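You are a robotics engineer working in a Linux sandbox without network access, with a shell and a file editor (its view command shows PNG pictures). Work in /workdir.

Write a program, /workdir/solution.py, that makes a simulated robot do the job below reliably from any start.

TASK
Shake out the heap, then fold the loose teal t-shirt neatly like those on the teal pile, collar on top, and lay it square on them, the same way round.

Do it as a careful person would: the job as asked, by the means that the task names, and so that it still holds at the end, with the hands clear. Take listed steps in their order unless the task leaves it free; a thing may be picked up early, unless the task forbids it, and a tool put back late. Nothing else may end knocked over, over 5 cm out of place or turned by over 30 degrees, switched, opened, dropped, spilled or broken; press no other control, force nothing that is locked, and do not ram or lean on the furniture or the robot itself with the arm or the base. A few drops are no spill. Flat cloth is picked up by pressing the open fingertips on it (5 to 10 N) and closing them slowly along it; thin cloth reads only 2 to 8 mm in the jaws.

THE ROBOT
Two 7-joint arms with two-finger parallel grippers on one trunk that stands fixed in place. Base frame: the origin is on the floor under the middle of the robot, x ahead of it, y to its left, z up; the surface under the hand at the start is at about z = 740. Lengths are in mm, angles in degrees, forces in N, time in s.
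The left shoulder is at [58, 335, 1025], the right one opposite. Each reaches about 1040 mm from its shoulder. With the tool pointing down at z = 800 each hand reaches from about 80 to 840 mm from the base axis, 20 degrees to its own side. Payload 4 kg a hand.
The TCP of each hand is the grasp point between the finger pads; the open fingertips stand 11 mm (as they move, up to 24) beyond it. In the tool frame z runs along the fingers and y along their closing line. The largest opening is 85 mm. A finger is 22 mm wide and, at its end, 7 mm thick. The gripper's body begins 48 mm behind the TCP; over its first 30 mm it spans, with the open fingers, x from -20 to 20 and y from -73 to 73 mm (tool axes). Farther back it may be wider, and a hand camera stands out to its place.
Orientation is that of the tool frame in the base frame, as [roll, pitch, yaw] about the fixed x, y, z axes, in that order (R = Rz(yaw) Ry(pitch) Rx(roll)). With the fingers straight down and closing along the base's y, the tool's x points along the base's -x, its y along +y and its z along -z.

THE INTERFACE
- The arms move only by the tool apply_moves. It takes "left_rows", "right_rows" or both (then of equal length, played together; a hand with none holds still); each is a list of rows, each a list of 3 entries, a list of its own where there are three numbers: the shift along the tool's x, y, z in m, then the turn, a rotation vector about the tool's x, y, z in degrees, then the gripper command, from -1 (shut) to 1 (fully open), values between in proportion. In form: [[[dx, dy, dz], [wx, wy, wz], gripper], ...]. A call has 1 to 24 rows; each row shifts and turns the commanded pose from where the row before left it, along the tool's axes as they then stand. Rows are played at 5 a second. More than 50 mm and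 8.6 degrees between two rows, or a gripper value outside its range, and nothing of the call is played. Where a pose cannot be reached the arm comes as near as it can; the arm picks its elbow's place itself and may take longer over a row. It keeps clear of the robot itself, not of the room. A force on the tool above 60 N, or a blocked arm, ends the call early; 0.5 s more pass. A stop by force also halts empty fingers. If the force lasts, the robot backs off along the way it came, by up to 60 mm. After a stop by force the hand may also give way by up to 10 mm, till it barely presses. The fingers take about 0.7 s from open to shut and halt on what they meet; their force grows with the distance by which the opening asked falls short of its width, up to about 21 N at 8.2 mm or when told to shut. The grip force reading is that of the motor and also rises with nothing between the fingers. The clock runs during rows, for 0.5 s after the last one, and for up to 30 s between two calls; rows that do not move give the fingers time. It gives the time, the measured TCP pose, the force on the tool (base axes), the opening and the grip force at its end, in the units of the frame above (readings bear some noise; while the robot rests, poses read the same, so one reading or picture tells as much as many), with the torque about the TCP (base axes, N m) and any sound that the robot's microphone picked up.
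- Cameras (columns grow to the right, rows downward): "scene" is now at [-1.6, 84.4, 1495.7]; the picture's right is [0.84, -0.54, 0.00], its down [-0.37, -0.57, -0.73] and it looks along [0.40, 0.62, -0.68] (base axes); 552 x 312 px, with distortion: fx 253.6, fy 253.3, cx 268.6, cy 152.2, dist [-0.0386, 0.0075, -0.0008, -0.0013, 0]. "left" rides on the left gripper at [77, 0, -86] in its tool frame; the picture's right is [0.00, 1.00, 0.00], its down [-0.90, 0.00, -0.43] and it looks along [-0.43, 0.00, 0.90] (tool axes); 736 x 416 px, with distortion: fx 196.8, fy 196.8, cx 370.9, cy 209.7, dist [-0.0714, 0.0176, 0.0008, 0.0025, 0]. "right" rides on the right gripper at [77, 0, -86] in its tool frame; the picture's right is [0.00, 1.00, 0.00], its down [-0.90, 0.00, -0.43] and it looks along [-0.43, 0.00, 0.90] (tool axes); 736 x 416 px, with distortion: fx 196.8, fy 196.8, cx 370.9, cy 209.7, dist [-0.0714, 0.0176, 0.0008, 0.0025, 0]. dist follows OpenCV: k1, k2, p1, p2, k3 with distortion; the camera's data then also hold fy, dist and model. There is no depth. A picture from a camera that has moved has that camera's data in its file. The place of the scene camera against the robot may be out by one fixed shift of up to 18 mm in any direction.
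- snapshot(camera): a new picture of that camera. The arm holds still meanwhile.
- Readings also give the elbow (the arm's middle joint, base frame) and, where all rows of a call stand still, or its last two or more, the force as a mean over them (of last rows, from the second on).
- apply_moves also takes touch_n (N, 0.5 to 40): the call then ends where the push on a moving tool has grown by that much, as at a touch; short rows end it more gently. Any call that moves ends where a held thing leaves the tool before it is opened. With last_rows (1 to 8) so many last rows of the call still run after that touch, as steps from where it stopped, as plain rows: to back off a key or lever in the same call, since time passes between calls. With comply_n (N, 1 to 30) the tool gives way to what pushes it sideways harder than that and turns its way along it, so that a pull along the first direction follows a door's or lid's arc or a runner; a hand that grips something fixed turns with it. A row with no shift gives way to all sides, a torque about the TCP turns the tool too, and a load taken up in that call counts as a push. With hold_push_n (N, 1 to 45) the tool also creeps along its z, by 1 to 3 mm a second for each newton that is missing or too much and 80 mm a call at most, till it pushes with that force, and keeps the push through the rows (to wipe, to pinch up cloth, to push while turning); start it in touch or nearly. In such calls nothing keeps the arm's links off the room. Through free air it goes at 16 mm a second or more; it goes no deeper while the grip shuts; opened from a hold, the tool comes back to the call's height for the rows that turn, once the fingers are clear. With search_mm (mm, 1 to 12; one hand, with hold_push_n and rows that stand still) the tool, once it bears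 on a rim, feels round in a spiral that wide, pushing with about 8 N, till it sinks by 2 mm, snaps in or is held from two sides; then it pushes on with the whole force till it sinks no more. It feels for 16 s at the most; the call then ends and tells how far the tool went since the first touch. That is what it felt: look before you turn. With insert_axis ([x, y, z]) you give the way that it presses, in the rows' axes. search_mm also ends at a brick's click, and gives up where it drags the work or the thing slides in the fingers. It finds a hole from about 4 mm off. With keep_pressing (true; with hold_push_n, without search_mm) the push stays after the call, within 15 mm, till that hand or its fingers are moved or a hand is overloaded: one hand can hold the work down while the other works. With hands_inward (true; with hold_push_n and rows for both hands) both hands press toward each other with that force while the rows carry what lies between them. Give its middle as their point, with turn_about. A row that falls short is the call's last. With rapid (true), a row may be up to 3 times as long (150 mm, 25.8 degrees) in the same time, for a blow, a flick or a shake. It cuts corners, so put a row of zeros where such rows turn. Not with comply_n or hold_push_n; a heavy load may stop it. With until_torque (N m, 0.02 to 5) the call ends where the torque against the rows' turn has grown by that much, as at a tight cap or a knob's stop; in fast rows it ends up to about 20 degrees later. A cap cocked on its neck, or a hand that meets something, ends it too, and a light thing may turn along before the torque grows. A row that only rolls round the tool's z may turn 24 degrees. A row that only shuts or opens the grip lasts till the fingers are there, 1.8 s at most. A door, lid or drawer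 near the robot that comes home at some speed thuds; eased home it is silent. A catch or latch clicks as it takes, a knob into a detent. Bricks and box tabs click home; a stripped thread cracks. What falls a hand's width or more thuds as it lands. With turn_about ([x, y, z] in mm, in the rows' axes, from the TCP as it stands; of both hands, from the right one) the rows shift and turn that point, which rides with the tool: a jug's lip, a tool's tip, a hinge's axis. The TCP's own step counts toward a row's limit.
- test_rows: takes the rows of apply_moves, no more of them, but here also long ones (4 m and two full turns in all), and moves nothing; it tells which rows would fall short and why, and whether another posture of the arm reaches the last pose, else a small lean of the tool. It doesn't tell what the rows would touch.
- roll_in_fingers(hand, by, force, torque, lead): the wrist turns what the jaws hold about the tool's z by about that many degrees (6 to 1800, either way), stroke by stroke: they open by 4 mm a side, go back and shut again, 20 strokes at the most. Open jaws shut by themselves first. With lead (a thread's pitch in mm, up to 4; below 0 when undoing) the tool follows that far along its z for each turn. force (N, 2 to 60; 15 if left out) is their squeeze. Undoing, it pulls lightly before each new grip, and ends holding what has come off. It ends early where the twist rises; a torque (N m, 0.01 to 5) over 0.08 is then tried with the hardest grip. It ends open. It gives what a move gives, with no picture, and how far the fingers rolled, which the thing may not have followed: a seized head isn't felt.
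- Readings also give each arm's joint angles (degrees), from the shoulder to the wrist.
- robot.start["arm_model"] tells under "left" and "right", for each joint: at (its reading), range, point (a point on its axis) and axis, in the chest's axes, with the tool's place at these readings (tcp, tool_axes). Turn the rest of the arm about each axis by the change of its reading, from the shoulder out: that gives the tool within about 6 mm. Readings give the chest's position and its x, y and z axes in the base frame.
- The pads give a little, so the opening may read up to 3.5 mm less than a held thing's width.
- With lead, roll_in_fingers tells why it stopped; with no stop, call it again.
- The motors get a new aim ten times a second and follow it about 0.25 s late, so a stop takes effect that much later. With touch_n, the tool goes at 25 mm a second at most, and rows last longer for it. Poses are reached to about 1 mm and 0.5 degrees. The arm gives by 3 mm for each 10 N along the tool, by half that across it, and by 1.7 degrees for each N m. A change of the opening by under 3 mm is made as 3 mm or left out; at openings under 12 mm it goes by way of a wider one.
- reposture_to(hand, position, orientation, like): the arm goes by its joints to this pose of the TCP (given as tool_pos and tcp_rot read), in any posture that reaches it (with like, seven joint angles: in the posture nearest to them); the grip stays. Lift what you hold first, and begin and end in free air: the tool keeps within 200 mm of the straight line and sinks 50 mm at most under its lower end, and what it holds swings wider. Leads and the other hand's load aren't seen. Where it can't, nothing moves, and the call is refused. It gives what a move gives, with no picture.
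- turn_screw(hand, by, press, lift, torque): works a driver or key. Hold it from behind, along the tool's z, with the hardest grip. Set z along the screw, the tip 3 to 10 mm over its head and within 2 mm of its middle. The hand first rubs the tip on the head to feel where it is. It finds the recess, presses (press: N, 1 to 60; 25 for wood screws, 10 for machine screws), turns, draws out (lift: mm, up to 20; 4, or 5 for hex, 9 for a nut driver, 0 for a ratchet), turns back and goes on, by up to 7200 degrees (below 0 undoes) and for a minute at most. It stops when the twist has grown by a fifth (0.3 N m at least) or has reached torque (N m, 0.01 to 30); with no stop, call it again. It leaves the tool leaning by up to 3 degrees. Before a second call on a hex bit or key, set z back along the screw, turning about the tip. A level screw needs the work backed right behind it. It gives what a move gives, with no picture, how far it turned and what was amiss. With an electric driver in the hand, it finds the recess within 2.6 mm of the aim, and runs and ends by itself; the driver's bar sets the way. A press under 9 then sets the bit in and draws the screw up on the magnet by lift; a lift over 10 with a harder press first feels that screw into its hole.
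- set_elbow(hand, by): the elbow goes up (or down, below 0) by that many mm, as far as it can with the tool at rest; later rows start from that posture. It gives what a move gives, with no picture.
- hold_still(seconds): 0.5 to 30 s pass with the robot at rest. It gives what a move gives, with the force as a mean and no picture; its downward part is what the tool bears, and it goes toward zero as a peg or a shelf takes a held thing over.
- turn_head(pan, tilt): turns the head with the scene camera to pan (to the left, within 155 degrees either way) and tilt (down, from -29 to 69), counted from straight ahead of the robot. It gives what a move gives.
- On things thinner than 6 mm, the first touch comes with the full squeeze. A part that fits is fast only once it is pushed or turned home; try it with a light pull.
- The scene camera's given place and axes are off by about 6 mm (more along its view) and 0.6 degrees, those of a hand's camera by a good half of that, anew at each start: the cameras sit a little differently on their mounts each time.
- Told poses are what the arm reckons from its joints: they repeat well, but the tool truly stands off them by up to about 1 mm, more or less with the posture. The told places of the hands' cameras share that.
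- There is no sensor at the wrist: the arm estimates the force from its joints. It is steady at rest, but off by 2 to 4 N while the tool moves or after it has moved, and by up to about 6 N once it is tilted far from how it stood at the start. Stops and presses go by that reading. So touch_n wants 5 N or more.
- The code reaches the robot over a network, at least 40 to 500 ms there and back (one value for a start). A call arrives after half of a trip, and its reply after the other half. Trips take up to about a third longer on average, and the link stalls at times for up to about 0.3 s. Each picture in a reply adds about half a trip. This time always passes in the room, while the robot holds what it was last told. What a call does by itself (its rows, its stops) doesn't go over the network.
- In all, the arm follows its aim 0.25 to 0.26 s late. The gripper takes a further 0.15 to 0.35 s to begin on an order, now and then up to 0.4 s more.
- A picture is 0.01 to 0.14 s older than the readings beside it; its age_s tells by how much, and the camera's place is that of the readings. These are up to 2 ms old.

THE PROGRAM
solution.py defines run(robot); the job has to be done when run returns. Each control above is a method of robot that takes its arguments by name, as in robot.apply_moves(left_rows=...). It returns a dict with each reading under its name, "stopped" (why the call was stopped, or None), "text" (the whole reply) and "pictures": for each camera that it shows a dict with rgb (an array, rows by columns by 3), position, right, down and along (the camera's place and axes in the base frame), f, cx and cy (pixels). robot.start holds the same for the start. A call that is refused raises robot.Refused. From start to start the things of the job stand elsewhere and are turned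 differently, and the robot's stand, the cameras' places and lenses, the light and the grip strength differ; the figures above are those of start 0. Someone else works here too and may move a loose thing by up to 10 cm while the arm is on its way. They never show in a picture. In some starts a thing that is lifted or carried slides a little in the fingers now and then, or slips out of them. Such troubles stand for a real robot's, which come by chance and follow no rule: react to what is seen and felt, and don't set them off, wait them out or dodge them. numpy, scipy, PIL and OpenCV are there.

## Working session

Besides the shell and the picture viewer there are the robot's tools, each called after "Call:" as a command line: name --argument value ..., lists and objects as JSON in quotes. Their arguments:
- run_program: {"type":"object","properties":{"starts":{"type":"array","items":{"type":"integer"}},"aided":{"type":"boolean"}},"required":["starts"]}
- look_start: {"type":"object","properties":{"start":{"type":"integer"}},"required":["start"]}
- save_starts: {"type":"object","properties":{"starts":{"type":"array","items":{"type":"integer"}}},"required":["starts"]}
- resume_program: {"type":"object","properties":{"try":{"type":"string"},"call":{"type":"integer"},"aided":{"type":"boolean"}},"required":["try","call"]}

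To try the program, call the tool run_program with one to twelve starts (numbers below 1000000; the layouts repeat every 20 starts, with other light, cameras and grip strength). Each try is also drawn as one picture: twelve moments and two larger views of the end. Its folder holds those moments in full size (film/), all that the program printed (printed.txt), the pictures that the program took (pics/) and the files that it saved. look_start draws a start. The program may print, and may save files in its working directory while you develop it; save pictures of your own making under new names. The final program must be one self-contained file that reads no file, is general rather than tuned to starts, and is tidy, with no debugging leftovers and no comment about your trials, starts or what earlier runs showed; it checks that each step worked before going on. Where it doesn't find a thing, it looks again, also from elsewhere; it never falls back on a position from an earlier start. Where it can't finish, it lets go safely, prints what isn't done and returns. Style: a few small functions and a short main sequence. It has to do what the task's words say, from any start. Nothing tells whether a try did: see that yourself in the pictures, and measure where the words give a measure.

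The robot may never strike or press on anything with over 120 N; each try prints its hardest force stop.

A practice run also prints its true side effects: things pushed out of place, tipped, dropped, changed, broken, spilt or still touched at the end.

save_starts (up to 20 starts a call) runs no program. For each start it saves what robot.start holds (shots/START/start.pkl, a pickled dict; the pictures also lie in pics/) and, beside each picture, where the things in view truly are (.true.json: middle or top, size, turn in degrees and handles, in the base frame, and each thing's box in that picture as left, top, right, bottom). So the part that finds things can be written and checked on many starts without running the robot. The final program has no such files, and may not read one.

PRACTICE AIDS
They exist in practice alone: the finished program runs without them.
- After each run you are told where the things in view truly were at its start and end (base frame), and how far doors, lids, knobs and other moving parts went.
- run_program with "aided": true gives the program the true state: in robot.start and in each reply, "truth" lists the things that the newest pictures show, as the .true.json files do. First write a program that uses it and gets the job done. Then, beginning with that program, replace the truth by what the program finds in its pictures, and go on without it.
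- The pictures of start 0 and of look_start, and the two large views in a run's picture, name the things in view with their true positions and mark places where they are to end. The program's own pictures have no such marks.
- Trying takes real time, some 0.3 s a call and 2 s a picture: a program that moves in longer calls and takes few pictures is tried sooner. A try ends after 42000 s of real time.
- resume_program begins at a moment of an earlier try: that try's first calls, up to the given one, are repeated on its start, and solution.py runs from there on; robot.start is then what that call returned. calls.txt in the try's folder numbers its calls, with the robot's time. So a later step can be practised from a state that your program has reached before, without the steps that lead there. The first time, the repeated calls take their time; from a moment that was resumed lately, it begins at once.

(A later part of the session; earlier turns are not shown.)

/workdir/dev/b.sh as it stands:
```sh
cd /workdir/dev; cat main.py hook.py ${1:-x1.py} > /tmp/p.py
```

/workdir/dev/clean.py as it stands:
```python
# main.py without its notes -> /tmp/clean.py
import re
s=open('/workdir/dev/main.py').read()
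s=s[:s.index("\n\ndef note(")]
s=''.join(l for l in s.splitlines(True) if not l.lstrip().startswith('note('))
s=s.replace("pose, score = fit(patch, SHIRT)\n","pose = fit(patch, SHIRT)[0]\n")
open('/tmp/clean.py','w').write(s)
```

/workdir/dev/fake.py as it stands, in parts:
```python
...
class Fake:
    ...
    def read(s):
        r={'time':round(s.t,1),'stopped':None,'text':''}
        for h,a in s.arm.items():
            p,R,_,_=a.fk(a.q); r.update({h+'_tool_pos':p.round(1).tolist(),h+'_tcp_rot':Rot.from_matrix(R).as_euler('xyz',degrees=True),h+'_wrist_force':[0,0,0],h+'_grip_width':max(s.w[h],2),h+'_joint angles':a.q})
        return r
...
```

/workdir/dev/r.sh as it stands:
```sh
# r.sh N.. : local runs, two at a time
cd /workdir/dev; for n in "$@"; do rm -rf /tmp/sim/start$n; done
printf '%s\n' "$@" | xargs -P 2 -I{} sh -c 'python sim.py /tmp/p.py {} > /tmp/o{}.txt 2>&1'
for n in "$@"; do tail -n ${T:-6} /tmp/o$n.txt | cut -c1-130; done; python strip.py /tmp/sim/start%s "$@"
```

```bash
sed -n 330,640p /tmp/clean.py
```

```text
def read_map(grid, points):
    index = np.clip(np.int32(points / 2 + 400.5), 0, 799)
    return grid[index[..., 1], index[..., 0]]


def fit(patch, outline, guess=None):
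    """The pose (x, y, angle) at which an outline follows most of a patch's rim, and that share."""
    gaps = distance_map(outline)
    middle = np.argwhere(gaps < 0)[:, ::-1].mean(0) * 2 - 800
    rim = patch.rim[::max(1, len(patch.rim) // 150)]
    centre, angle = (patch.centre, 0) if guess is None else (placed(middle, guess), guess[2])
    for step, turns in ((16, np.arange(0, 360, 5) if guess is None else np.arange(-15, 16, 5)),
                        (5, np.arange(-6, 7, 1.5)), (1.5, np.arange(-2, 2.1, .5))):
        reward = np.exp(-(gaps / (9 + step)) ** 2) - np.clip(gaps / 60 - .15, 0, .6)
        shifts = np.mgrid[-5:6, -5:6].reshape(2, -1).T * step
        scores = np.array([read_map(reward, turned(rim - centre - shifts[:, None], -angle - turn) + middle).mean(1)
                           for turn in turns])
        i, j = np.unravel_index(np.argmax(scores), scores.shape)
        centre, angle = centre + shifts[j], angle + turns[i]
    return np.array([*(centre - turned(middle, angle)), (angle + 180) % 360 - 180]), scores.max()


def misfit(patch, outline, pose):
    """How far a patch sticks out of an outline, and how far it falls short of it."""
    edge = np.concatenate([np.linspace(a, b, 12) for a, b in zip(outline, np.roll(outline, 1, 0))])
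    return (read_map(distance_map(outline), local(patch.rim, pose)).max(),
            read_map(distance_map(local(patch.rim, pose)), edge).max())


def look(arms, over=(480, 230), height=500):
    """Takes the hands out of the way and a picture from above with the left one."""
    arms.reach({'left': [spot('left', over, height, -180, 85)],
                'right': [spot('right', (520, min(over[1] - 330, -130)), 230, -180, 85)]})
    arms.raise_elbows()
    return arms.robot.snapshot(camera='left')['pictures']['left']


def look_closely(arms, pose, height, least=-np.inf, most=np.inf):
    """The folded thing that lies nearest to a pose, or None."""
    found = patches(look(arms, pose[:2] - (35, 0), 330), height, True, least, most)
    return min(found, key=lambda patch: norm(patch.centre - pose[:2]), default=None)


def pile_pose(patch):
    """The pose of a folded shirt, its angle toward the collar; the print lies by the fold."""
    toward = heading(patch.centre - patch.print.mean(0))
    return fit(patch, PACKET, np.array([*patch.centre, toward]))[0]


def find_pile(arms, near=None, least=-np.inf, height=PILE_HEIGHT - 8):
    """The pose of the teal thing that is most like a folded shirt with its print up, or None."""
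    views = [((470, 520), 500), ((420, 680), 450), ((520, 300), 500)]
    for over, above in views if near is None else [(near[:2] - (25, 0), 330)] + views:
        found = [(p, pile_pose(p)) for p in patches(look(arms, over, above), height, True, least) if p.face_up]
        found = [(sum(misfit(p, PACKET, pose)), pose, p) for p, pose in found]
        error, pose, patch = min(found, key=lambda f: f[0], default=(np.inf, None, None))
        if error < 70:
            return pose
    return None


def find_shirt(arms, pile, height=3):
    """The largest teal thing to the right of the pile, or anywhere while the pile is not known."""
    for over in ((480, 230), (420, 150), (560, 400)):
        found = patches(look(arms, over), height, most=np.inf if pile is None else pile[1] - MARGIN + 12)
        if found:
            return max(found, key=lambda patch: patch.area)
    raise Trouble('the loose shirt is not to be seen')


# ---------------------------------------------------------------- handling cloth

def square_on(edges, yaws):
    """Postures near given yaws in which level fingertips close across each (edge, inward), and their cost."""
    choices = {}
    for hand, (edge, inward), liked in zip(HANDS, edges, yaws):
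        yaw, tilt = np.mgrid[-330:-29:5, -44:33:4].reshape(2, -1)
        yaw = yaw + heading(edge - SHOULDER[hand][:2])
        choices[hand] = (np.array([*(edge + 20 * inward), TABLE]), yaw, tilt[:, None] * level(yaw),
                         2.5 * (level(yaw) @ inward) ** 2 + ((yaw - liked) / 260) ** 2)
    return postures(choices)


def resting(lean):
    """The height of the fingertips' middle when their lower edge lies on the cloth."""
    return 3 + 11 * np.sin(np.radians(norm(lean)))


def nip(hand, edge, inward, yaw, lean, opening, depth, dip):
    """The open and the shut waypoint of a pinch whose inner finger stays at a depth inside of an edge.

    The outer finger does the gathering. With a dip it stands lower, and scoops up many layers."""
    closing, slope = turned([0, 1], yaw), opening / 2 * np.sin(np.radians(dip))
    closing *= closing @ inward
    way = spot(hand, edge + inward * depth - closing * opening / 2, resting(lean) + slope, yaw, opening,
               lean + dip * closing)
    return way, shifted(way, closing * opening / 2, -slope / 2, 0)


def gather(arms, nips, force):
    """Presses the open fingers on the cloth with a force and closes them slowly; tells whether they got there."""
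    if not arms.reach({h: [clear_of(h, w), shifted(w, up=70), *[shifted(w, up=30)] * 2] for h, (w, _) in nips.items()}):
        return False
    idle, ways = {hand: arms.push(hand) for hand in nips}, {}
    arms.move({h: [shifted(w, up=8), w, w] for h, (w, _) in nips.items()}, step=25)
    for hand, (way, shut) in nips.items():
        rise = np.clip((arms.push(hand) - idle[hand] - force) / 3, -8.5, 12)
        ways[hand] = [shifted(way, up=rise, opening=way[4] * .82), *[shifted(shut, up=rise)] * 2]
    arms.reach(ways, step=25, grip_step=way[4] / 4.9)
    return True


def lift_edges(arms, edges, least=0.8):
    """Lifts the pinched edges a little; lets them go again unless each is so thick in the jaws."""
    hands = HANDS[:len(edges)]
    arms.reach({hand: [shifted(arms.aim[hand], up=25)] for hand in hands}, step=26)
    if arms.holding(hands, least):
        return True
    arms.reach({hand: [shifted(arms.aim[hand], up=-11)] for hand in hands}, step=26)
    let_go(arms, hands, -np.mean([inward for _, inward in edges], axis=0))
    return False


def pinch(arms, edges, yaws, opening=42, depth=NIP, dip=0, force=9, least=0.8):
    """Takes the cloth at one or two (edge, inward), the first with the left hand; tells whether they hold it.

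    A pinch that comes out too thin is made once more, deeper and harder."""
    stances = square_on(edges, yaws)[0]
    for deeper, thickness in ((0, least), (13, 0.8)):
        nips = {hand: nip(hand, *edge, *stances[hand], opening + deeper, depth + deeper, dip)
                for hand, edge in zip(HANDS, edges)}
        if gather(arms, nips, force + deeper / 4) and lift_edges(arms, edges, thickness):
            return True
    return False


def pinch_in_turn(arms, edges, depth, least):
    """Scoops up all layers at two edges that lie close together; tells whether the hands hold them.

    The right hand pinches upright and then leans aside. That draws the edge in, so the left one pinches deeper."""
    stance, (yaw, lean) = square_on(edges, (-180, -180))[0].values()
    left = nip('left', *edges[0], *stance, depth + 32, depth + 10, 8)
    right, aside = (nip('right', *edges[1], yaw, lean * share, depth + 22, depth, 8) for share in (.35, 1))
    arms.reach({'left': [shifted(left[0], (0, 110), 170)], 'right': [clear_of('right', right[0])]})
    if not gather(arms, {'right': right}, 25):
        return False
    arms.reach({'right': [shifted(arms.aim['right'], up=8), aside[1]]}, step=25)
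    gather(arms, {'left': left}, 20)
    return lift_edges(arms, edges, least)


def let_go(arms, hands=HANDS, away=(0, 0)):
    """Opens the fingers, brushes the pinched edge away from the rest of the cloth and lifts them."""
    ways = {}
    for hand, stroke in zip(hands, np.broadcast_to(away, (2, 2)) * 52):
        loose, end = shifted(arms.aim[hand], opening=20), shifted(arms.aim[hand], stroke, opening=48)
        wide = shifted(end, up=18, opening=80)
        ways[hand] = [loose, (loose + end) / 2, end, end,
                      shifted(end, up=48), shifted(wide, up=97), clear_of(hand, wide)]
    arms.reach(ways, step=49)


def carry(arms, path, **options):
    """Leads both hands through steps of (left tip, right tip); they turn with the line between them."""
    ways, start = {hand: [] for hand in HANDS}, heading(np.subtract(*arms.tips()))
    for tips in path:
        turn, choices = (heading(tips[0] - tips[1]) - start + 180) % 360 - 180, {}
        for hand, tip in zip(HANDS, tips + (0, 0, TABLE)):
            leans = np.mgrid[-30:31:3, -30:31:3].reshape(2, -1).T + easy_lean(hand, tip)
            choices[hand] = (tip, np.full(len(leans), arms.aim[hand][3] + turn), leans, 0)
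        for (hand, (yaw, lean)), tip in zip(postures(choices)[0].items(), tips):
            ways[hand].append(spot(hand, tip[:2], tip[2], yaw, 0, lean))
    return arms.reach(ways, **options) and arms.holding()


def bar(x, y, angle, height, span, rise=0):
    """The two tips at the ends of a line that runs along y at angle 0; the left one is higher by rise."""
    half = np.array([*turned((0, np.sqrt(span ** 2 - rise ** 2)), angle), rise]) / 2
    return np.array([x, y, height]) + [half, -half]


def skew(left, right):
    return (heading(left - right) + 90) % 360 - 180


def laid_out(points, pose, height):
    """Tips at a height over points in the frame of a pose."""
    return np.c_[placed(points, pose), np.broadcast_to(height, len(points))]


# ---------------------------------------------------------------- shaking out

def pick_heap(arms, centre, base=0):
    """Nips a few layers at the top of a heap with the left hand; tells whether it holds them."""
    for height in (45, 30, 15, 4):
        way = spot('left', centre, base + height, -180, 45)
        shut = shifted(way, opening=0)
        arms.reach({'left': [shifted(way, up=90)]})
        arms.reach({'left': [way, shut, shut, shut, shifted(shut, up=90)]}, step=45, grip_step=23)
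        if arms.holding(['left']):
            return True
    return False


def trail(arms):
    """Shakes the shirt out from the left hand and trails it on the table, its lowest tip first."""
    top, end = np.array([830, 0]), np.array([355, 460])
    arms.reach({'left': [spot('left', (arms.aim['left'][:2] + top) / 2, 420), spot('left', top - (60, 0), 560)]})
    arms.reach({'left': [spot('left', top + (-60, y), 560) for y in (120, 0, 120, 0)]}, step=125)
    arms.reach({'left': [spot('left', top, 500), spot('left', end + (top - end) * .25, 60), spot('left', end, 12)]},
               step=65)
    let_go(arms, ['left'], unit(end - top))


def spread_yaws(edges):
    return skew(edges[0][0], edges[1][0]) / 2 - np.array([175, 140])


def awkward(edges):
    """How hard it is to take two edges, the first with the left hand, and to spread the shirt by them."""
    return 60 * square_on(edges, spread_yaws(edges))[1] + 4 * max(abs(skew(edges[0][0], edges[1][0])) - 100, 0)


def spread(arms, edges, least, most=np.inf, rise=0, slant=0, depth=NIP):
    """Lifts the shirt by two edges, held between least and most apart, shakes it and draws it onto the table.

    The left hand is held higher by rise, and leads by the angle slant."""
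    if not pinch(arms, edges, spread_yaws(edges), depth=depth):
        return
    (left, right), apart = arms.tips()[:, :2], norm(edges[0][0] - edges[1][0])
    span = norm(left - right) + np.clip(apart, least, most) - apart
    low = np.array([*(left + right) / 2, skew(left, right), 30, norm(left - right), 0])
    high = np.array([720, MIDDLE, 0, 510, span, rise])
    carry(arms, [bar(*(low + (high - low) * (f, f, f, f ** .7, f, f))) for f in (.2, .45, .7, 1)])
    carry(arms, [bar(*(high + (x, 0, 0, x / 3, 0, 0))) for x in (-110, 0, -110, 0)], step=125)
    carry(arms, [bar(x, MIDDLE, slant, height, span, rise * height / 470)
                 for x, height in ((880, 470), (880, 460), (468, 50), (364, 9))], step=60)
    across, along = turned([inward for _, inward in edges], -low[2]).T
    let_go(arms, HANDS, turned(-unit(np.c_[np.abs(across), along * (span < 470)]), slant))


# Places to pinch on the shirt's side y > 0: where they lie, the way they jut, a step along the edge, inward.
MARKS = {'sleeve': [(358, 268), (0, 1), (0, 0), (0, -1)],
         'shoulder': [(400, 198), (5, 3), (0, 0), (-1, 0)],
         'side': [(0, 174), (-1, 1), (17, 0), (0, -1)],
         'hem': [(0, 174), (-1, 1), (0, -17), (1, 0)]}


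def find_marks(patch, pose, marks, shrink=1):
    """The (edge, inward) at each (name, side) of the shirt, and how far they lie out of place."""
    edges, off = [], 0
    for name, side in marks:
        mark = np.multiply(MARKS[name], [(shrink, side), *[(1, side)] * 3])
        due, outward, aside, inward = turned(mark, pose[2])
        corner = patch.corner(due + pose[:2], outward)
        edges.append((corner + aside, inward))
        off += max(norm(corner - due - pose[:2]) - 15, 0)
    return edges, off


def side_hold(reach):
    """How to spread the shirt by a side. A sleeve that reaches less far has its cuff folded, and is stretched less."""
    more = np.clip(reach - 241, -28, 22)
    return 355 + .4 * more, 355 + .4 * more, 40 + .45 * more, 9 + .06 * more, NIP + 3


def best_hold(patch, pose, shrink, taken):
    """Of a shirt that lies fairly open: the hold that brings it nearest to face down, collar to the left.

    Hanging by its hem or its top pulls the pleats out of the other end. After its top it is laid by its side."""
    at_hem, at_top = (misfit(patch, part, pose)[1] for part in (TRUNK, YOKE))
    smooth = taken[-1:] == ['top'] and at_hem < 26
    top, hem = (np.clip(2 * (fault - 15), 0, 50) + 35 * taken[-5:].count(name)
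                for name, fault in (('top', at_top), ('hem', at_hem)))
    holds = []
    for side in (1, -1):
        right_way = (side > 0) != patch.face_up
        for name, marks, detour, span in (
                ('side', [('sleeve', side), ('side', side)], 200 * (not right_way) + (-100 if smooth else 200), None),
                ('top', [('shoulder', side), ('shoulder', -side)], top + 40 + 150 * right_way, 400),
                ('top', [('shoulder', side), ('sleeve', -side)], top + 55 + 150 * right_way, 455),
                ('hem', [('hem', side), ('hem', -side)], hem + 150 + 60 * right_way, 300)):
            edges, off = find_marks(patch, pose, marks, shrink)
            how = (span,) if span else side_hold(abs(local(edges[0][0], pose)[1]))
            holds.append((off + detour + awkward(edges), name, edges, how))
    return min(holds, key=lambda hold: hold[0])[1:]


def next_corners(patch, taken):
    """The corners to lift a crumpled shirt by, so that it opens further: none, one or two."""
    apart = norm(patch.rim[:, None] - patch.rim, axis=2)
    ends = patch.rim[list(np.unravel_index(np.argmax(apart), apart.shape))]
    depth = np.abs((patch.rim - ends[0]) @ turned(unit(ends[1] - ends[0]), 90))
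    if apart.max() < 380 and taken[-1:] != ['heap']:
        return 'heap', []
    if depth.max() > 180 and apart.max() > 470 and taken[-2:] != ['corner'] * 2:
        far = patch.rim[np.argmax(depth)]
        return 'corner', [far, min(ends, key=lambda end: abs(norm(end - far) - 370))]
    if taken[-1:] == ['tip'] and apart.max() > 480:
        return 'ends', list(ends)
    return 'tip', [max(ends, key=lambda end: end[0] - end[1])]


def open_up(arms, patch, taken):
    """Lifts, shakes and lays the shirt once, by the hold that opens it most; gives the hold's name."""
    pose, score, shrink = max(((*fit(patch, SHIRT * (k, 1)), k) for k in (1, .9, .8)), key=lambda found: found[1])
    if patch.area > 125000 or (score > .37 and patch.area > 100000):
        name, edges, how = best_hold(patch, pose, shrink, taken)
        spread(arms, edges, *how)
        return name
```

```bash
sed -n 640,1000p /tmp/clean.py; ls /workdir/runs | tail -30
```

```text
        return name
    name, corners = next_corners(patch, taken)
    edges = [(corner, patch.inward(corner)) for corner in corners]
    if len(edges) == 2:
        spread(arms, min(edges, edges[::-1], key=awkward), 372, depth=36)
    elif pinch(arms, edges, [-170], depth=36) if edges else pick_heap(arms, patch.centre):
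        trail(arms)
    return name


def lay_flat(arms, pile):
    """Works the shirt until it lies flat and face down, collar to the left; gives its patch and pose."""
    taken = []
    while True:
        patch = find_shirt(arms, pile)
        pose = fit(patch, SHIRT)[0]
        error = max(misfit(patch, SHIRT, pose)[0] - 8, misfit(patch, TRUNK, pose)[1] - 8, misfit(patch, BODY, pose)[1])
        allowed = np.interp(arms.state['time'], (300, LAST_LAY - 150, LAST_LAY), (18, 24, 48))
        if not patch.face_up and 68 < pose[2] < 102 and patch.area > 140000 and error < allowed:
            return patch, pose
        if arms.state['time'] > LAST_LAY:
            raise Trouble('the shirt would not lie flat')
        taken.append(open_up(arms, patch, taken))
        print('Shaken out by the', taken[-1])


# ---------------------------------------------------------------- folding

def arc(starts, goals, rise):
    """The steps of two tips that carry a flap over and set it down."""
    path = []
    for angle in np.linspace(0, np.pi, 9)[1:]:
        tips = starts + (goals - starts) * (1 - np.cos(angle)) / 2
        height = rise * norm(goals - starts, axis=1) / 2 * np.sin(angle) ** (1.5 if angle > 1.6 else 1)
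        path.append(np.c_[tips[:, :2], np.maximum(height, goals[:, 2] + 12 * (angle < 3))])
    return path


def fold_side(arms, patch, pose, side):
    """Folds a side with its sleeve onto the back."""
    edges = find_marks(patch, pose, [('sleeve', side), ('side', side)])[0]
    if pinch(arms, edges, (-120, -120)):
        sleeve, corner = local(arms.tips()[:, :2], pose)
        along = np.clip(patch.ends(pose, -1, [60 * side])[0] + 16, corner[0] - 15, corner[0])
        across = side * np.clip([221 + 3 * side - side * sleeve[1], 210 - side * corner[1]], (-22, 44), (20, 75))
        goals = laid_out(np.c_[(sleeve[0], along), across], pose, (19 + 3 * side, 15))
        carry(arms, arc(arms.tips(), goals, .8), step=45)
        let_go(arms, HANDS, turned((0, -side), pose[2]))


def collar_end(patch, pose):
    return np.median(patch.ends(pose, 1, range(-60, 61, 10)))


def fold_sides(arms, patch, pose, pile):
    """Folds both sides in; gives the strip's patch and pose, or None if it is not straight."""
    for side in (-1, 1):
        for _ in range(2):
            fold_side(arms, patch, pose, side)
            patch = find_shirt(arms, pile, 5)
            if max(side * local(patch.rim, pose)[:, 1]) < 190:
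                break
    hem, chest = (placed((x, patch.sides(pose, x).mean()), pose) for x in (60, 380))
    pose = np.array([*hem, heading(chest - hem)])
    pose[:2] = placed((collar_end(patch, pose) - COLLAR, 0), pose)
    out, (at_hem, width) = misfit(patch, STRIP, pose)[0], (np.ptp(patch.sides(pose, x)) for x in (60, 380))
    straight = out < 22 and abs(width - WIDTH + 9) < 24 and at_hem > WIDTH - 40
    return (patch, pose) if straight or not arms.may_retry() else None


def follow_collar(arms, pose, near_side):
    """The pose of the strip as the right camera shows its collar end, while the hands hold its hem."""
    for patch in patches(arms.robot.snapshot(camera='right')['pictures']['right'], 6):
        shift = np.array([collar_end(patch, pose) - COLLAR, patch.sides(pose, 400)[1] - near_side])
        if norm(shift) < 60:
            return np.array([*placed(shift, pose), pose[2]])
    return pose


def fold_half(arms, patch, pose):
    """Draws the strip by its hem into reach of both hands and folds the hem up to the collar.

    Gives the pose of the folded shirt, or None."""
    sides, near_side = patch.sides(pose, 35), patch.sides(pose, 400)[1]
    places = sides.mean() + np.array([-1, 1]) * max(np.ptp(sides) / 2 - 15, 74)
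    hem = patch.ends(pose, -1, places)
    edges = [(edge, level(pose[2])) for edge in placed(np.c_[hem, places], pose)]
    if not pinch(arms, edges, (-180, -180), 60, 40, 12, 19, 2.5):
        return None
    held = local(arms.tips()[:, :2], pose)
    drag = (placed((COLLAR, 0), pose)[1] - (MIDDLE - 22)) / np.sin(np.radians(pose[2]))
    pose = np.array([*placed((-drag, 0), pose), pose[2]])
    carry(arms, [laid_out(held - (22, 0), pose, 25)], step=30)
    starts, goals = arms.tips(), np.c_[HEM_GOAL - (held[:, 0] - hem), places - places.mean()]
    carry(arms, arc(starts, laid_out(goals, pose, 24), .9)[:4], step=45)
    pose = follow_collar(arms, pose, near_side)
    done = carry(arms, arc(starts, laid_out(goals, pose, 24), .9)[4:], step=45)
    let_go(arms, HANDS, level(pose[2]))
    return np.array([*placed((352, 0), pose), pose[2]]) if done else None


def find_packet(arms, near, pile):
    """The patch and pose of the folded shirt, or None if it is not square."""
    patch = look_closely(arms, near, 12, most=pile[1] - MARGIN)
    if patch is None:
        return None
    pose = fit(patch, PACKET, np.array([*patch.centre, near[2]]))[0]
    length, width = np.ptp(local(patch.rim, pose), axis=0)
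    square = misfit(patch, PACKET, pose)[0] < 30 and abs(length - LENGTH - 11) < 23 and abs(width - WIDTH) < 24
    return (patch, pose) if square or not arms.may_retry() else None


# ---------------------------------------------------------------- stacking

def slide_pile(arms, pose, goal):
    """Pushes the pile sideways with the open left hand, on a smooth curve from one pose to another."""
    side = np.sign(local(pose[:2], goal)[1])
    span = norm(goal[:2] - pose[:2])
    ends = [turned((0, -side * span), end[2]) for end in (pose, goal)]
    curve = CubicHermiteSpline([0, 1], [pose[:2], goal[:2]], ends)

    def behind(part, gap=0):
        ahead = unit(curve(part, 1))
        angle = (heading(ahead) + side * 90 + 180) % 360 - 180
        point = curve(part) - ahead * (WIDTH / 2 + 11 + gap)
        leans = np.arange(45)[:, None] * turned((0, 1), angle)
        lean = leans[np.argmin(strain('left', np.array([*point, TABLE]), leans))]
        return spot('left', point, resting(lean) + 3, angle - 180 + 90 * side, 85, lean)

    first, last = behind(0, 40), behind(1, 35)
    arms.reach({'left': [shifted(first, up=140), shifted(first, up=48)]})
    if arms.move({'left': [first]}, step=30, touch_n=14):
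        arms.reach({'left': [behind(0, 10), *map(behind, np.linspace(0, 1, int(span / 22) + 2))]}, step=30)
        arms.reach({'left': [last]}, step=49)
    arms.reach({'left': [shifted(arms.aim['left'], up=140)]}, step=49)


def move_pile(arms, pose, goal, height):
    """Slides the pile, which stands so high, to a goal; gives its pose there, or None if it cannot be made out."""
    for _ in range(3):
        slide_pile(arms, pose, goal)
        pose = find_pile(arms, goal, min(pose[1], goal[1]) - MARGIN, height)
        if pose is None or abs(pose[1] - goal[1]) < 35:
            return pose
    raise Trouble('the pile would not slide')


def work_pose(home, packet):
    """Where the pile is to stand while the shirt is laid on it: beside the shirt, in reach of both hands."""
    run = home[1] - (packet[1] + 2 * MARGIN)
    straight = home[0] + run * np.tan(np.radians(home[2]))
    wanted = np.degrees(np.arctan2(np.clip(straight, 465, 510) - home[0], run))
    bearing = home[2] + np.clip(wanted - home[2], -run / 22, run / 22)
    return np.array([home[0] + run * np.tan(np.radians(bearing)), home[1] - run, 2 * bearing - home[2]])


def print_place(patch, pile):
    """The x of the top of a folded shirt's print and the y of its middle, in the frame of the pile."""
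    marks = local(patch.print, pile)
    top = np.percentile(marks[:, 0], 97)
    return np.array([top, marks[marks[:, 0] > top - 80, 1].mean()])


def sight_print(arms, pile, height):
    """The place of the print on top of the pile as the head camera shows it, or nan."""
    found = patches(arms.robot.snapshot(camera='scene')['pictures']['scene'], height, True, pile[1] - MARGIN)
    return next((print_place(patch, pile) for patch in found if patch.face_up), np.full(2, np.nan))


def laying_path(pile, hang, span, along, aside):
    """The steps that draw the hanging shirt onto the pile, fold first, with the fold brought aside to the left."""
    pose = np.array([*placed((hang - LENGTH / 2 - 5 + along, 0), pile), pile[2] - np.degrees(aside / hang)])
    steps = ((-hang - 50, hang + 28), (-hang - 48, hang - 20), (-hang * .68 - 6, hang * .8),
             (-hang * .24 - 6, hang * .47), (-20, 45), (0, 22))
    return [bar(*placed((x, 0), pose), pose[2], PILE_HEIGHT + height, span) for x, height in steps]


def lay_on_pile(arms, pile, hang, span, due):
    """Lays the hanging shirt down, anew while its print lies aside of its due place, and draws it up to there."""
    shift = np.array([-4, -10])
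    path = laying_path(pile, hang, span, *shift)
    here, there = ([*tips.mean(0)[:2], skew(*tips), path[0][0, 2], span] for tips in (arms.tips(), path[0]))
    approach = [bar(*step) for step in np.linspace(here, there, 5)]
    for _ in range(3):
        if not (carry(arms, approach, step=45) and carry(arms, path[1:], step=32)):
            return False
        short, aside = due - sight_print(arms, pile, PILE_HEIGHT + 36)
        if not (abs(short) < 60 and abs(aside) < (28 if arms.may_retry() else 60)):
            return False
        if abs(aside) < 9 and -6 < short < 32:
            break
        shift = np.clip(shift + (short - 12, aside), -40, 40)
        path = laying_path(pile, hang, span, *shift)
        approach = [path[3], path[2], path[0]]
    return carry(arms, [arms.tips() + (*turned((np.clip(short, 0, 32), 0), pile[2]), 0)], step=20)


def shoulder_dropped(arms, pose):
    """Whether the left camera shows cloth beyond the fingers, which have begun to lift the open end."""
    x, y = local(points_of(colours(arms.robot.snapshot(camera='left')['pictures']['left'], 5)[0]), pose).T
    beyond = (x > local(arms.tips()[0, :2], pose)[0] + 20) & (x < LENGTH / 2) & (np.abs(y) < WIDTH / 2)
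    return beyond.sum() * CELL ** 2 > 280


def take_open_end(arms, near, pile):
    """Takes the folded shirt by its open end; gives the steps that lift it till it hangs, and how long, or None."""
    places = (-66, 76)
    for depth, least in ((47, 4.25), (53, 0.8), (53, 0.8)):
        packet = find_packet(arms, near, pile)
        if packet is None:
            break
        patch, pose = packet
        ends = patch.ends(pose, 1, places)
        edges = [(edge, -level(pose[2])) for edge in placed(np.c_[np.minimum(ends.mean(), ends + 4), places], pose)]
        if pinch_in_turn(arms, edges, depth, least):
            held = local(arms.tips()[:, :2], pose) + [(0, -8), (0, 3)]
            hang = held[:, 0].mean() - local(patch.rim, pose)[:, 0].min()
            lift = [laid_out(held - (hang * (1 - np.cos(a)), 0), pose, 25 + hang * np.sin(a))
                    for a in np.radians([25, 45, 70, 90])]
            if carry(arms, lift[:1], step=45) and not shoulder_dropped(arms, pose):
                return lift[1:], hang
            carry(arms, [laid_out(held, pose, 18)], step=30)
            let_go(arms, HANDS, level(pose[2]))
    return None


def put_on_pile(arms, near, pile):
    """Lifts the folded shirt by its open end and lays it on the pile, turned over; tells whether it got there."""
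    due = sight_print(arms, pile, PILE_HEIGHT) + (3, -5)
    taken = take_open_end(arms, near, pile)
    if taken is None:
        return False
    lift, hang = taken
    span = norm(lift[0][0] - lift[0][1])
    if carry(arms, lift, step=45) and lay_on_pile(arms, pile, hang, span, due):
        let_go(arms, HANDS, level(pile[2]))
        return True
    carry(arms, [arms.tips() * (1, 1, 0) + (0, 0, 400), *(bar(560, 40, -40, height, span) for height in (400, 40))])
    let_go(arms)
    return False


def lies_neatly(arms, pile):
    """Whether the shirt lies on the pile with its edges on the pile's and its print in the middle."""
    patch = look_closely(arms, pile, PILE_HEIGHT + 14)
    if patch is None or not patch.face_up:
        return False
    overhang = (np.abs(local(patch.rim, pile)) - (LENGTH / 2 + 4, WIDTH / 2 + 4)).max()
    top, middle = print_place(patch, pile)
    return overhang < 19 and abs(top + 9) < 17 and abs(middle - 4) < 15


def stack(arms, packet, home):
    """Draws the pile up, lays the folded shirt on it and slides it back; tells whether the shirt lies well.

    A shirt that does not is taken off again."""
    goal = work_pose(home, packet)
    pile = move_pile(arms, home, goal, PILE_HEIGHT - 8)
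    laid = pile is not None and put_on_pile(arms, packet, pile)
    neat = laid and lies_neatly(arms, pile)
    back = move_pile(arms, goal if pile is None else pile, home + (0, 5, 0), PILE_HEIGHT + 14)
    if back is not None and (norm(back[:2] - home[:2]) > 45 or abs(back[2] - home[2]) > 25):
        raise Trouble('the pile is not back in its place')
    if neat and back is not None:
        return True
    if not arms.may_retry():
        raise Trouble('the shirt does not lie neatly on the pile')
    print('The shirt has not come to lie neatly on the pile; starting afresh.')
    if (laid or back is None) and pick_heap(arms, home[:2], PILE_HEIGHT + 4):
        trail(arms)
    return False


# ---------------------------------------------------------------- the job

def locate_pile(arms, near=None):
    pose = find_pile(arms, near)
    if pose is None:
        raise Trouble('the pile is not to be seen')
    return pose


def clear_pile(arms):
    """The pose of the pile. If it cannot be told from the heap, the heap is first drawn away."""
    pile = find_pile(arms)
    if pile is None:
        cloth = find_shirt(arms, None, 20).inside
        if pick_heap(arms, cloth[cloth[:, 1] < cloth[:, 1].min() + 170].mean(0)):
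            trail(arms)
    return locate_pile(arms) if pile is None else pile


def fold(arms, pile):
    """Shakes the shirt out and folds it, afresh until it comes out square; gives its pose."""
    while True:
        strip = fold_sides(arms, *lay_flat(arms, pile), pile)
        near = fold_half(arms, *strip) if strip else None
        packet = near is not None and find_packet(arms, near, pile)
        if packet:
            return packet[1]
        print('The %s come out crooked; starting afresh.' % ('half fold has' if strip else 'sides have'))


def put_down(arms):
    """Lowers and opens the hands that are still shut."""
    shut = [hand for hand in HANDS if arms.aim[hand][4] < 10]
    arms.reach({hand: [shifted(arms.aim[hand], up=min(TABLE + 90 - arms.aim[hand][2], 0))] for hand in shut}, step=40)
    let_go(arms, shut)


def run(robot):
    arms = Arms(robot)
    try:
        robot.turn_head(pan=18, tilt=48)
        pile, done = clear_pile(arms), False
        while not done:
            packet = fold(arms, pile)
            pile = locate_pile(arms, pile)
            done = stack(arms, packet, pile)
        print('The shirt lies folded on the pile.')
    except (Trouble, robot.Refused) as trouble:
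        print('Not done:', trouble)
        put_down(arms)
016_start66
016_start67
016_start68
016_start69
016_start70
016_start71
017_start72
017_start73
017_start74
017_start75
017_start76
017_start77
017_start78
017_start79
017_start80
017_start81
017_start82
017_start83
018_start84
018_start85
018_start86
018_start87
018_start88
018_start89
018_start90
018_start91
018_start92
018_start93
018_start94
018_start95
```

```bash
cd /workdir/dev; python - <<'E'
import ast,builtins,symtable
src=open('/tmp/clean.py').read()
t=symtable.symtable(src,'c','exec')
glob={s.get_name() for s in t.get_symbols() if s.is_assigned() or s.is_imported() or s.is_namespace()}
used=set()
def walk(t):
    for s in t.get_symbols():
        if s.is_referenced() and s.is_global():
            used.add(s.get_name())
            if s.get_name() not in glob and not hasattr(builtins,s.get_name()): print('UNDEF',s.get_name(),t.get_name())
        if t.get_type()=='function' and s.is_assigned() and not s.is_referenced() and not s.is_free() and s.get_name()!='_' and not t.get_children(): print('unused',s.get_name(),t.get_name())
    for c in t.get_children(): walk(c)
walk(t)
print('unused globals',glob-used)
E
diff /tmp/clean.py clean_r018.py | head -150; mkdir -p /tmp/sim; sh b.sh; (time LAYERS=1 FLAT=1 timeout 280 sh r.sh 0 1) 2>&1 | tail -20
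```

```text
unused rim ends
unused printed patches
unused rim fit
unused reward fit
unused stances pinch
unused high spread
unused pose laying_path
unused globals {'run'}
38c38
< NIP = 30                                       # how much of an edge a pinch gathers
---
> NIP = 26                                       # how much of an edge a pinch gathers
306,309c306,309
<     """The masks of what is teal and of what is light in the top view of a picture; its commonest hue is grey."""
<     view = cv2.GaussianBlur(top_view(picture, height).astype(np.float32), (0, 0), 0.8)
<     seen = view[view.min(2) > 30]
<     red, green, blue = cv2.split(view / np.median(seen / seen.mean(1, keepdims=True), axis=0))
---
>     """The masks of what is teal and of what is light in the top view of a picture."""
>     view = top_view(picture, height).astype(np.float32)
>     grey = np.median(view[view.min(2) > 30], axis=0)
>     red, green, blue = cv2.split(cv2.GaussianBlur(view * (grey.mean() / grey), (0, 0), 0.8))
312c312
<     return teal, (teal == 0) & (red > (1.4 * np.median(red[teal > 0]) if teal.any() else 255))
---
>     return teal, (teal == 0) & (red > (1.7 * np.median(red[teal > 0]) if teal.any() else 255))
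575,576c575,576
<          'side': [(0, 174), (-1, 1), (17, 0), (0, -1)],
<          'hem': [(0, 174), (-1, 1), (0, -17), (1, 0)]}
---
>          'side': [(0, 174), (-1, 1), (14, 0), (0, -1)],
>          'hem': [(0, 174), (-1, 1), (0, -14), (1, 0)]}
593,594c593,594
<     more = np.clip(reach - 241, -28, 22)
<     return 355 + .4 * more, 355 + .4 * more, 40 + .45 * more, 9 + .06 * more, NIP + 3
---
>     more = np.clip(reach - 236, -28, 22)
>     return 355 + .4 * more, 355 + .4 * more, 40 + .45 * more, 9 + .06 * more
600c600
<     Hanging by its hem or its top pulls the pleats out of the other end. After its top it is laid by its side."""
---
>     Hanging by its top or its hem pulls the pleats out of the other end; only then is it laid by its side."""
602c602
<     smooth = taken[-1:] == ['top'] and at_hem < 26
---
>     smooth = taken[-1:] in (['top'], ['hem']) and at_hem < 30
612c612
<                 ('hem', [('hem', side), ('hem', -side)], hem + 150 + 60 * right_way, 300)):
---
>                 ('hem', [('hem', side), ('hem', -side)], hem + 80 + 60 * right_way, 300)):
644,645c644,645
<         spread(arms, min(edges, edges[::-1], key=awkward), 372, depth=36)
<     elif pinch(arms, edges, [-170], depth=36) if edges else pick_heap(arms, patch.centre):
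---
>         spread(arms, min(edges, edges[::-1], key=awkward), 372, depth=34)
>     elif pinch(arms, edges, [-170], depth=34) if edges else pick_heap(arms, patch.centre):
656c656
<         error = max(misfit(patch, SHIRT, pose)[0] - 8, misfit(patch, TRUNK, pose)[1] - 8, misfit(patch, BODY, pose)[1])
---
>         error = max(misfit(patch, SHIRT, pose)[0] - 5, misfit(patch, BODY, pose)[1] - 12, misfit(patch, YOKE, pose)[1])
727c727
<     if not pinch(arms, edges, (-180, -180), 60, 40, 12, 19, 2.5):
---
>     if not pinch(arms, edges, (-180, -180), 60, 38, 12, 19, 2.5):
748c748
<     square = misfit(patch, PACKET, pose)[0] < 30 and abs(length - LENGTH - 11) < 23 and abs(width - WIDTH) < 24
---
>     square = misfit(patch, PACKET, pose)[0] < 30 and abs(length - LENGTH - 8) < 23 and abs(width - WIDTH) < 24
819c819
<     shift = np.array([-4, -10])
---
>     shift = np.array([-6, -8])
827c827
<         if not (abs(short) < 60 and abs(aside) < (28 if arms.may_retry() else 60)):
---
>         if not np.hypot(short, aside) < 65:
852,853c852
<         ends = patch.ends(pose, 1, places)
<         edges = [(edge, -level(pose[2])) for edge in placed(np.c_[np.minimum(ends.mean(), ends + 4), places], pose)]
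---
>         edges = [(placed((patch.ends(pose, 1, (-74, 74)).mean(), y), pose), -level(pose[2])) for y in places]
868c867
<     due = sight_print(arms, pile, PILE_HEIGHT) + (3, -5)
---
>     due = sight_print(arms, pile, PILE_HEIGHT) - (2, 2)
889c888
<     return overhang < 19 and abs(top + 9) < 17 and abs(middle - 4) < 15
---
>     return overhang < 20 and abs(top + 12) < 19 and abs(middle - 4) < 17
  !! shelf t 700 call 345 right [ 708. -187. 1187.]
Shaken out by the top
Shaken out by the side
  !! singularright t 781 call 383 [ 54.  30.  18. 119. -23.  10. -21.]
Not done: the shirt does not lie neatly on the pile
== start 0 sim 875 awake 426 real 138
Shaken out by the hem
Shaken out by the top
Shaken out by the side
  !! arms t 737 call 367 14 4 4 [517. 199. 896.] [427.  89. 913.]
Not done: the shirt does not lie neatly on the pile
== start 1 sim 751 awake 402 real 136

real	2m19.128s
user	4m32.174s
sys	0m0.988s
```

```bash
cd /workdir/dev; cut -c1-170 /tmp/o0.txt | head -70; echo; cut -c1-170 /tmp/o1.txt | head -70
```

```text
The sides have come out crooked; starting afresh.
Shaken out by the hem
  !! shelf t 71 call 36 right [ 701. -199. 1192.]
Shaken out by the top
Shaken out by the side
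  !! singularright t 155 call 75 [ 43.  35.   7. 117. -30.   9.  -6.]
The half fold has come out crooked; starting afresh.
Shaken out by the heap
Shaken out by the tip
Shaken out by the ends
Shaken out by the corner
Shaken out by the side
The sides have come out crooked; starting afresh.
Shaken out by the side
Shaken out by the top
Shaken out by the hem
Shaken out by the top
Shaken out by the side
  !! singularright t 479 call 233 [ 54.  31.  18. 118. -23.  11. -21.]
The shirt has not come to lie neatly on the pile; starting afresh.
Shaken out by the corner
Shaken out by the tip
Shaken out by the corner
Shaken out by the top
Shaken out by the side
Shaken out by the hem
  !! shelf t 700 call 345 right [ 708. -187. 1187.]
Shaken out by the top
Shaken out by the side
  !! singularright t 781 call 383 [ 54.  30.  18. 119. -23.  10. -21.]
Not done: the shirt does not lie neatly on the pile
== start 0 sim 875 awake 426 real 138

  !! singularright t 46 call 24 [ 43.  31.  10. 115. -29.  12.  -3.]
The half fold has come out crooked; starting afresh.
Shaken out by the heap
Shaken out by the tip
Shaken out by the ends
  !! arms t 140 call 73 12 2 1 [ 497.  -27. 1015.] [ 520. -130.  980.]
Shaken out by the tip
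Shaken out by the ends
  !! arms t 185 call 95 5 1 2 [476. -42. 921.] [ 520. -130.  981.]
Shaken out by the tip
Shaken out by the ends
  !! arms t 229 call 116 13 1 1 [496. -24. 987.] [ 520. -130.  981.]
Shaken out by the tip
Shaken out by the ends
Shaken out by the corner
Shaken out by the corner
Shaken out by the top
Shaken out by the top
Shaken out by the side
Shaken out by the hem
Shaken out by the top
Shaken out by the side
Shaken out by the hem
Shaken out by the top
Shaken out by the side
Shaken out by the hem
Shaken out by the top
Shaken out by the side
  !! arms t 737 call 367 14 4 4 [517. 199. 896.] [427.  89. 913.]
Not done: the shirt does not lie neatly on the pile
== start 1 sim 751 awake 402 real 136
```

```bash
cd /workdir/dev; cp /tmp/clean.py ../solution.py; cp /tmp/clean.py clean_r019.py; cp main.py main_r019.py; python -c "import ast;ast.parse(open('/workdir/solution.py').read())"; md5sum ../solution.py clean_r019.py
```

```text
7a2f9d4a6c48ef4e61cf614b7794831b  ../solution.py
7a2f9d4a6c48ef4e61cf614b7794831b  clean_r019.py
```

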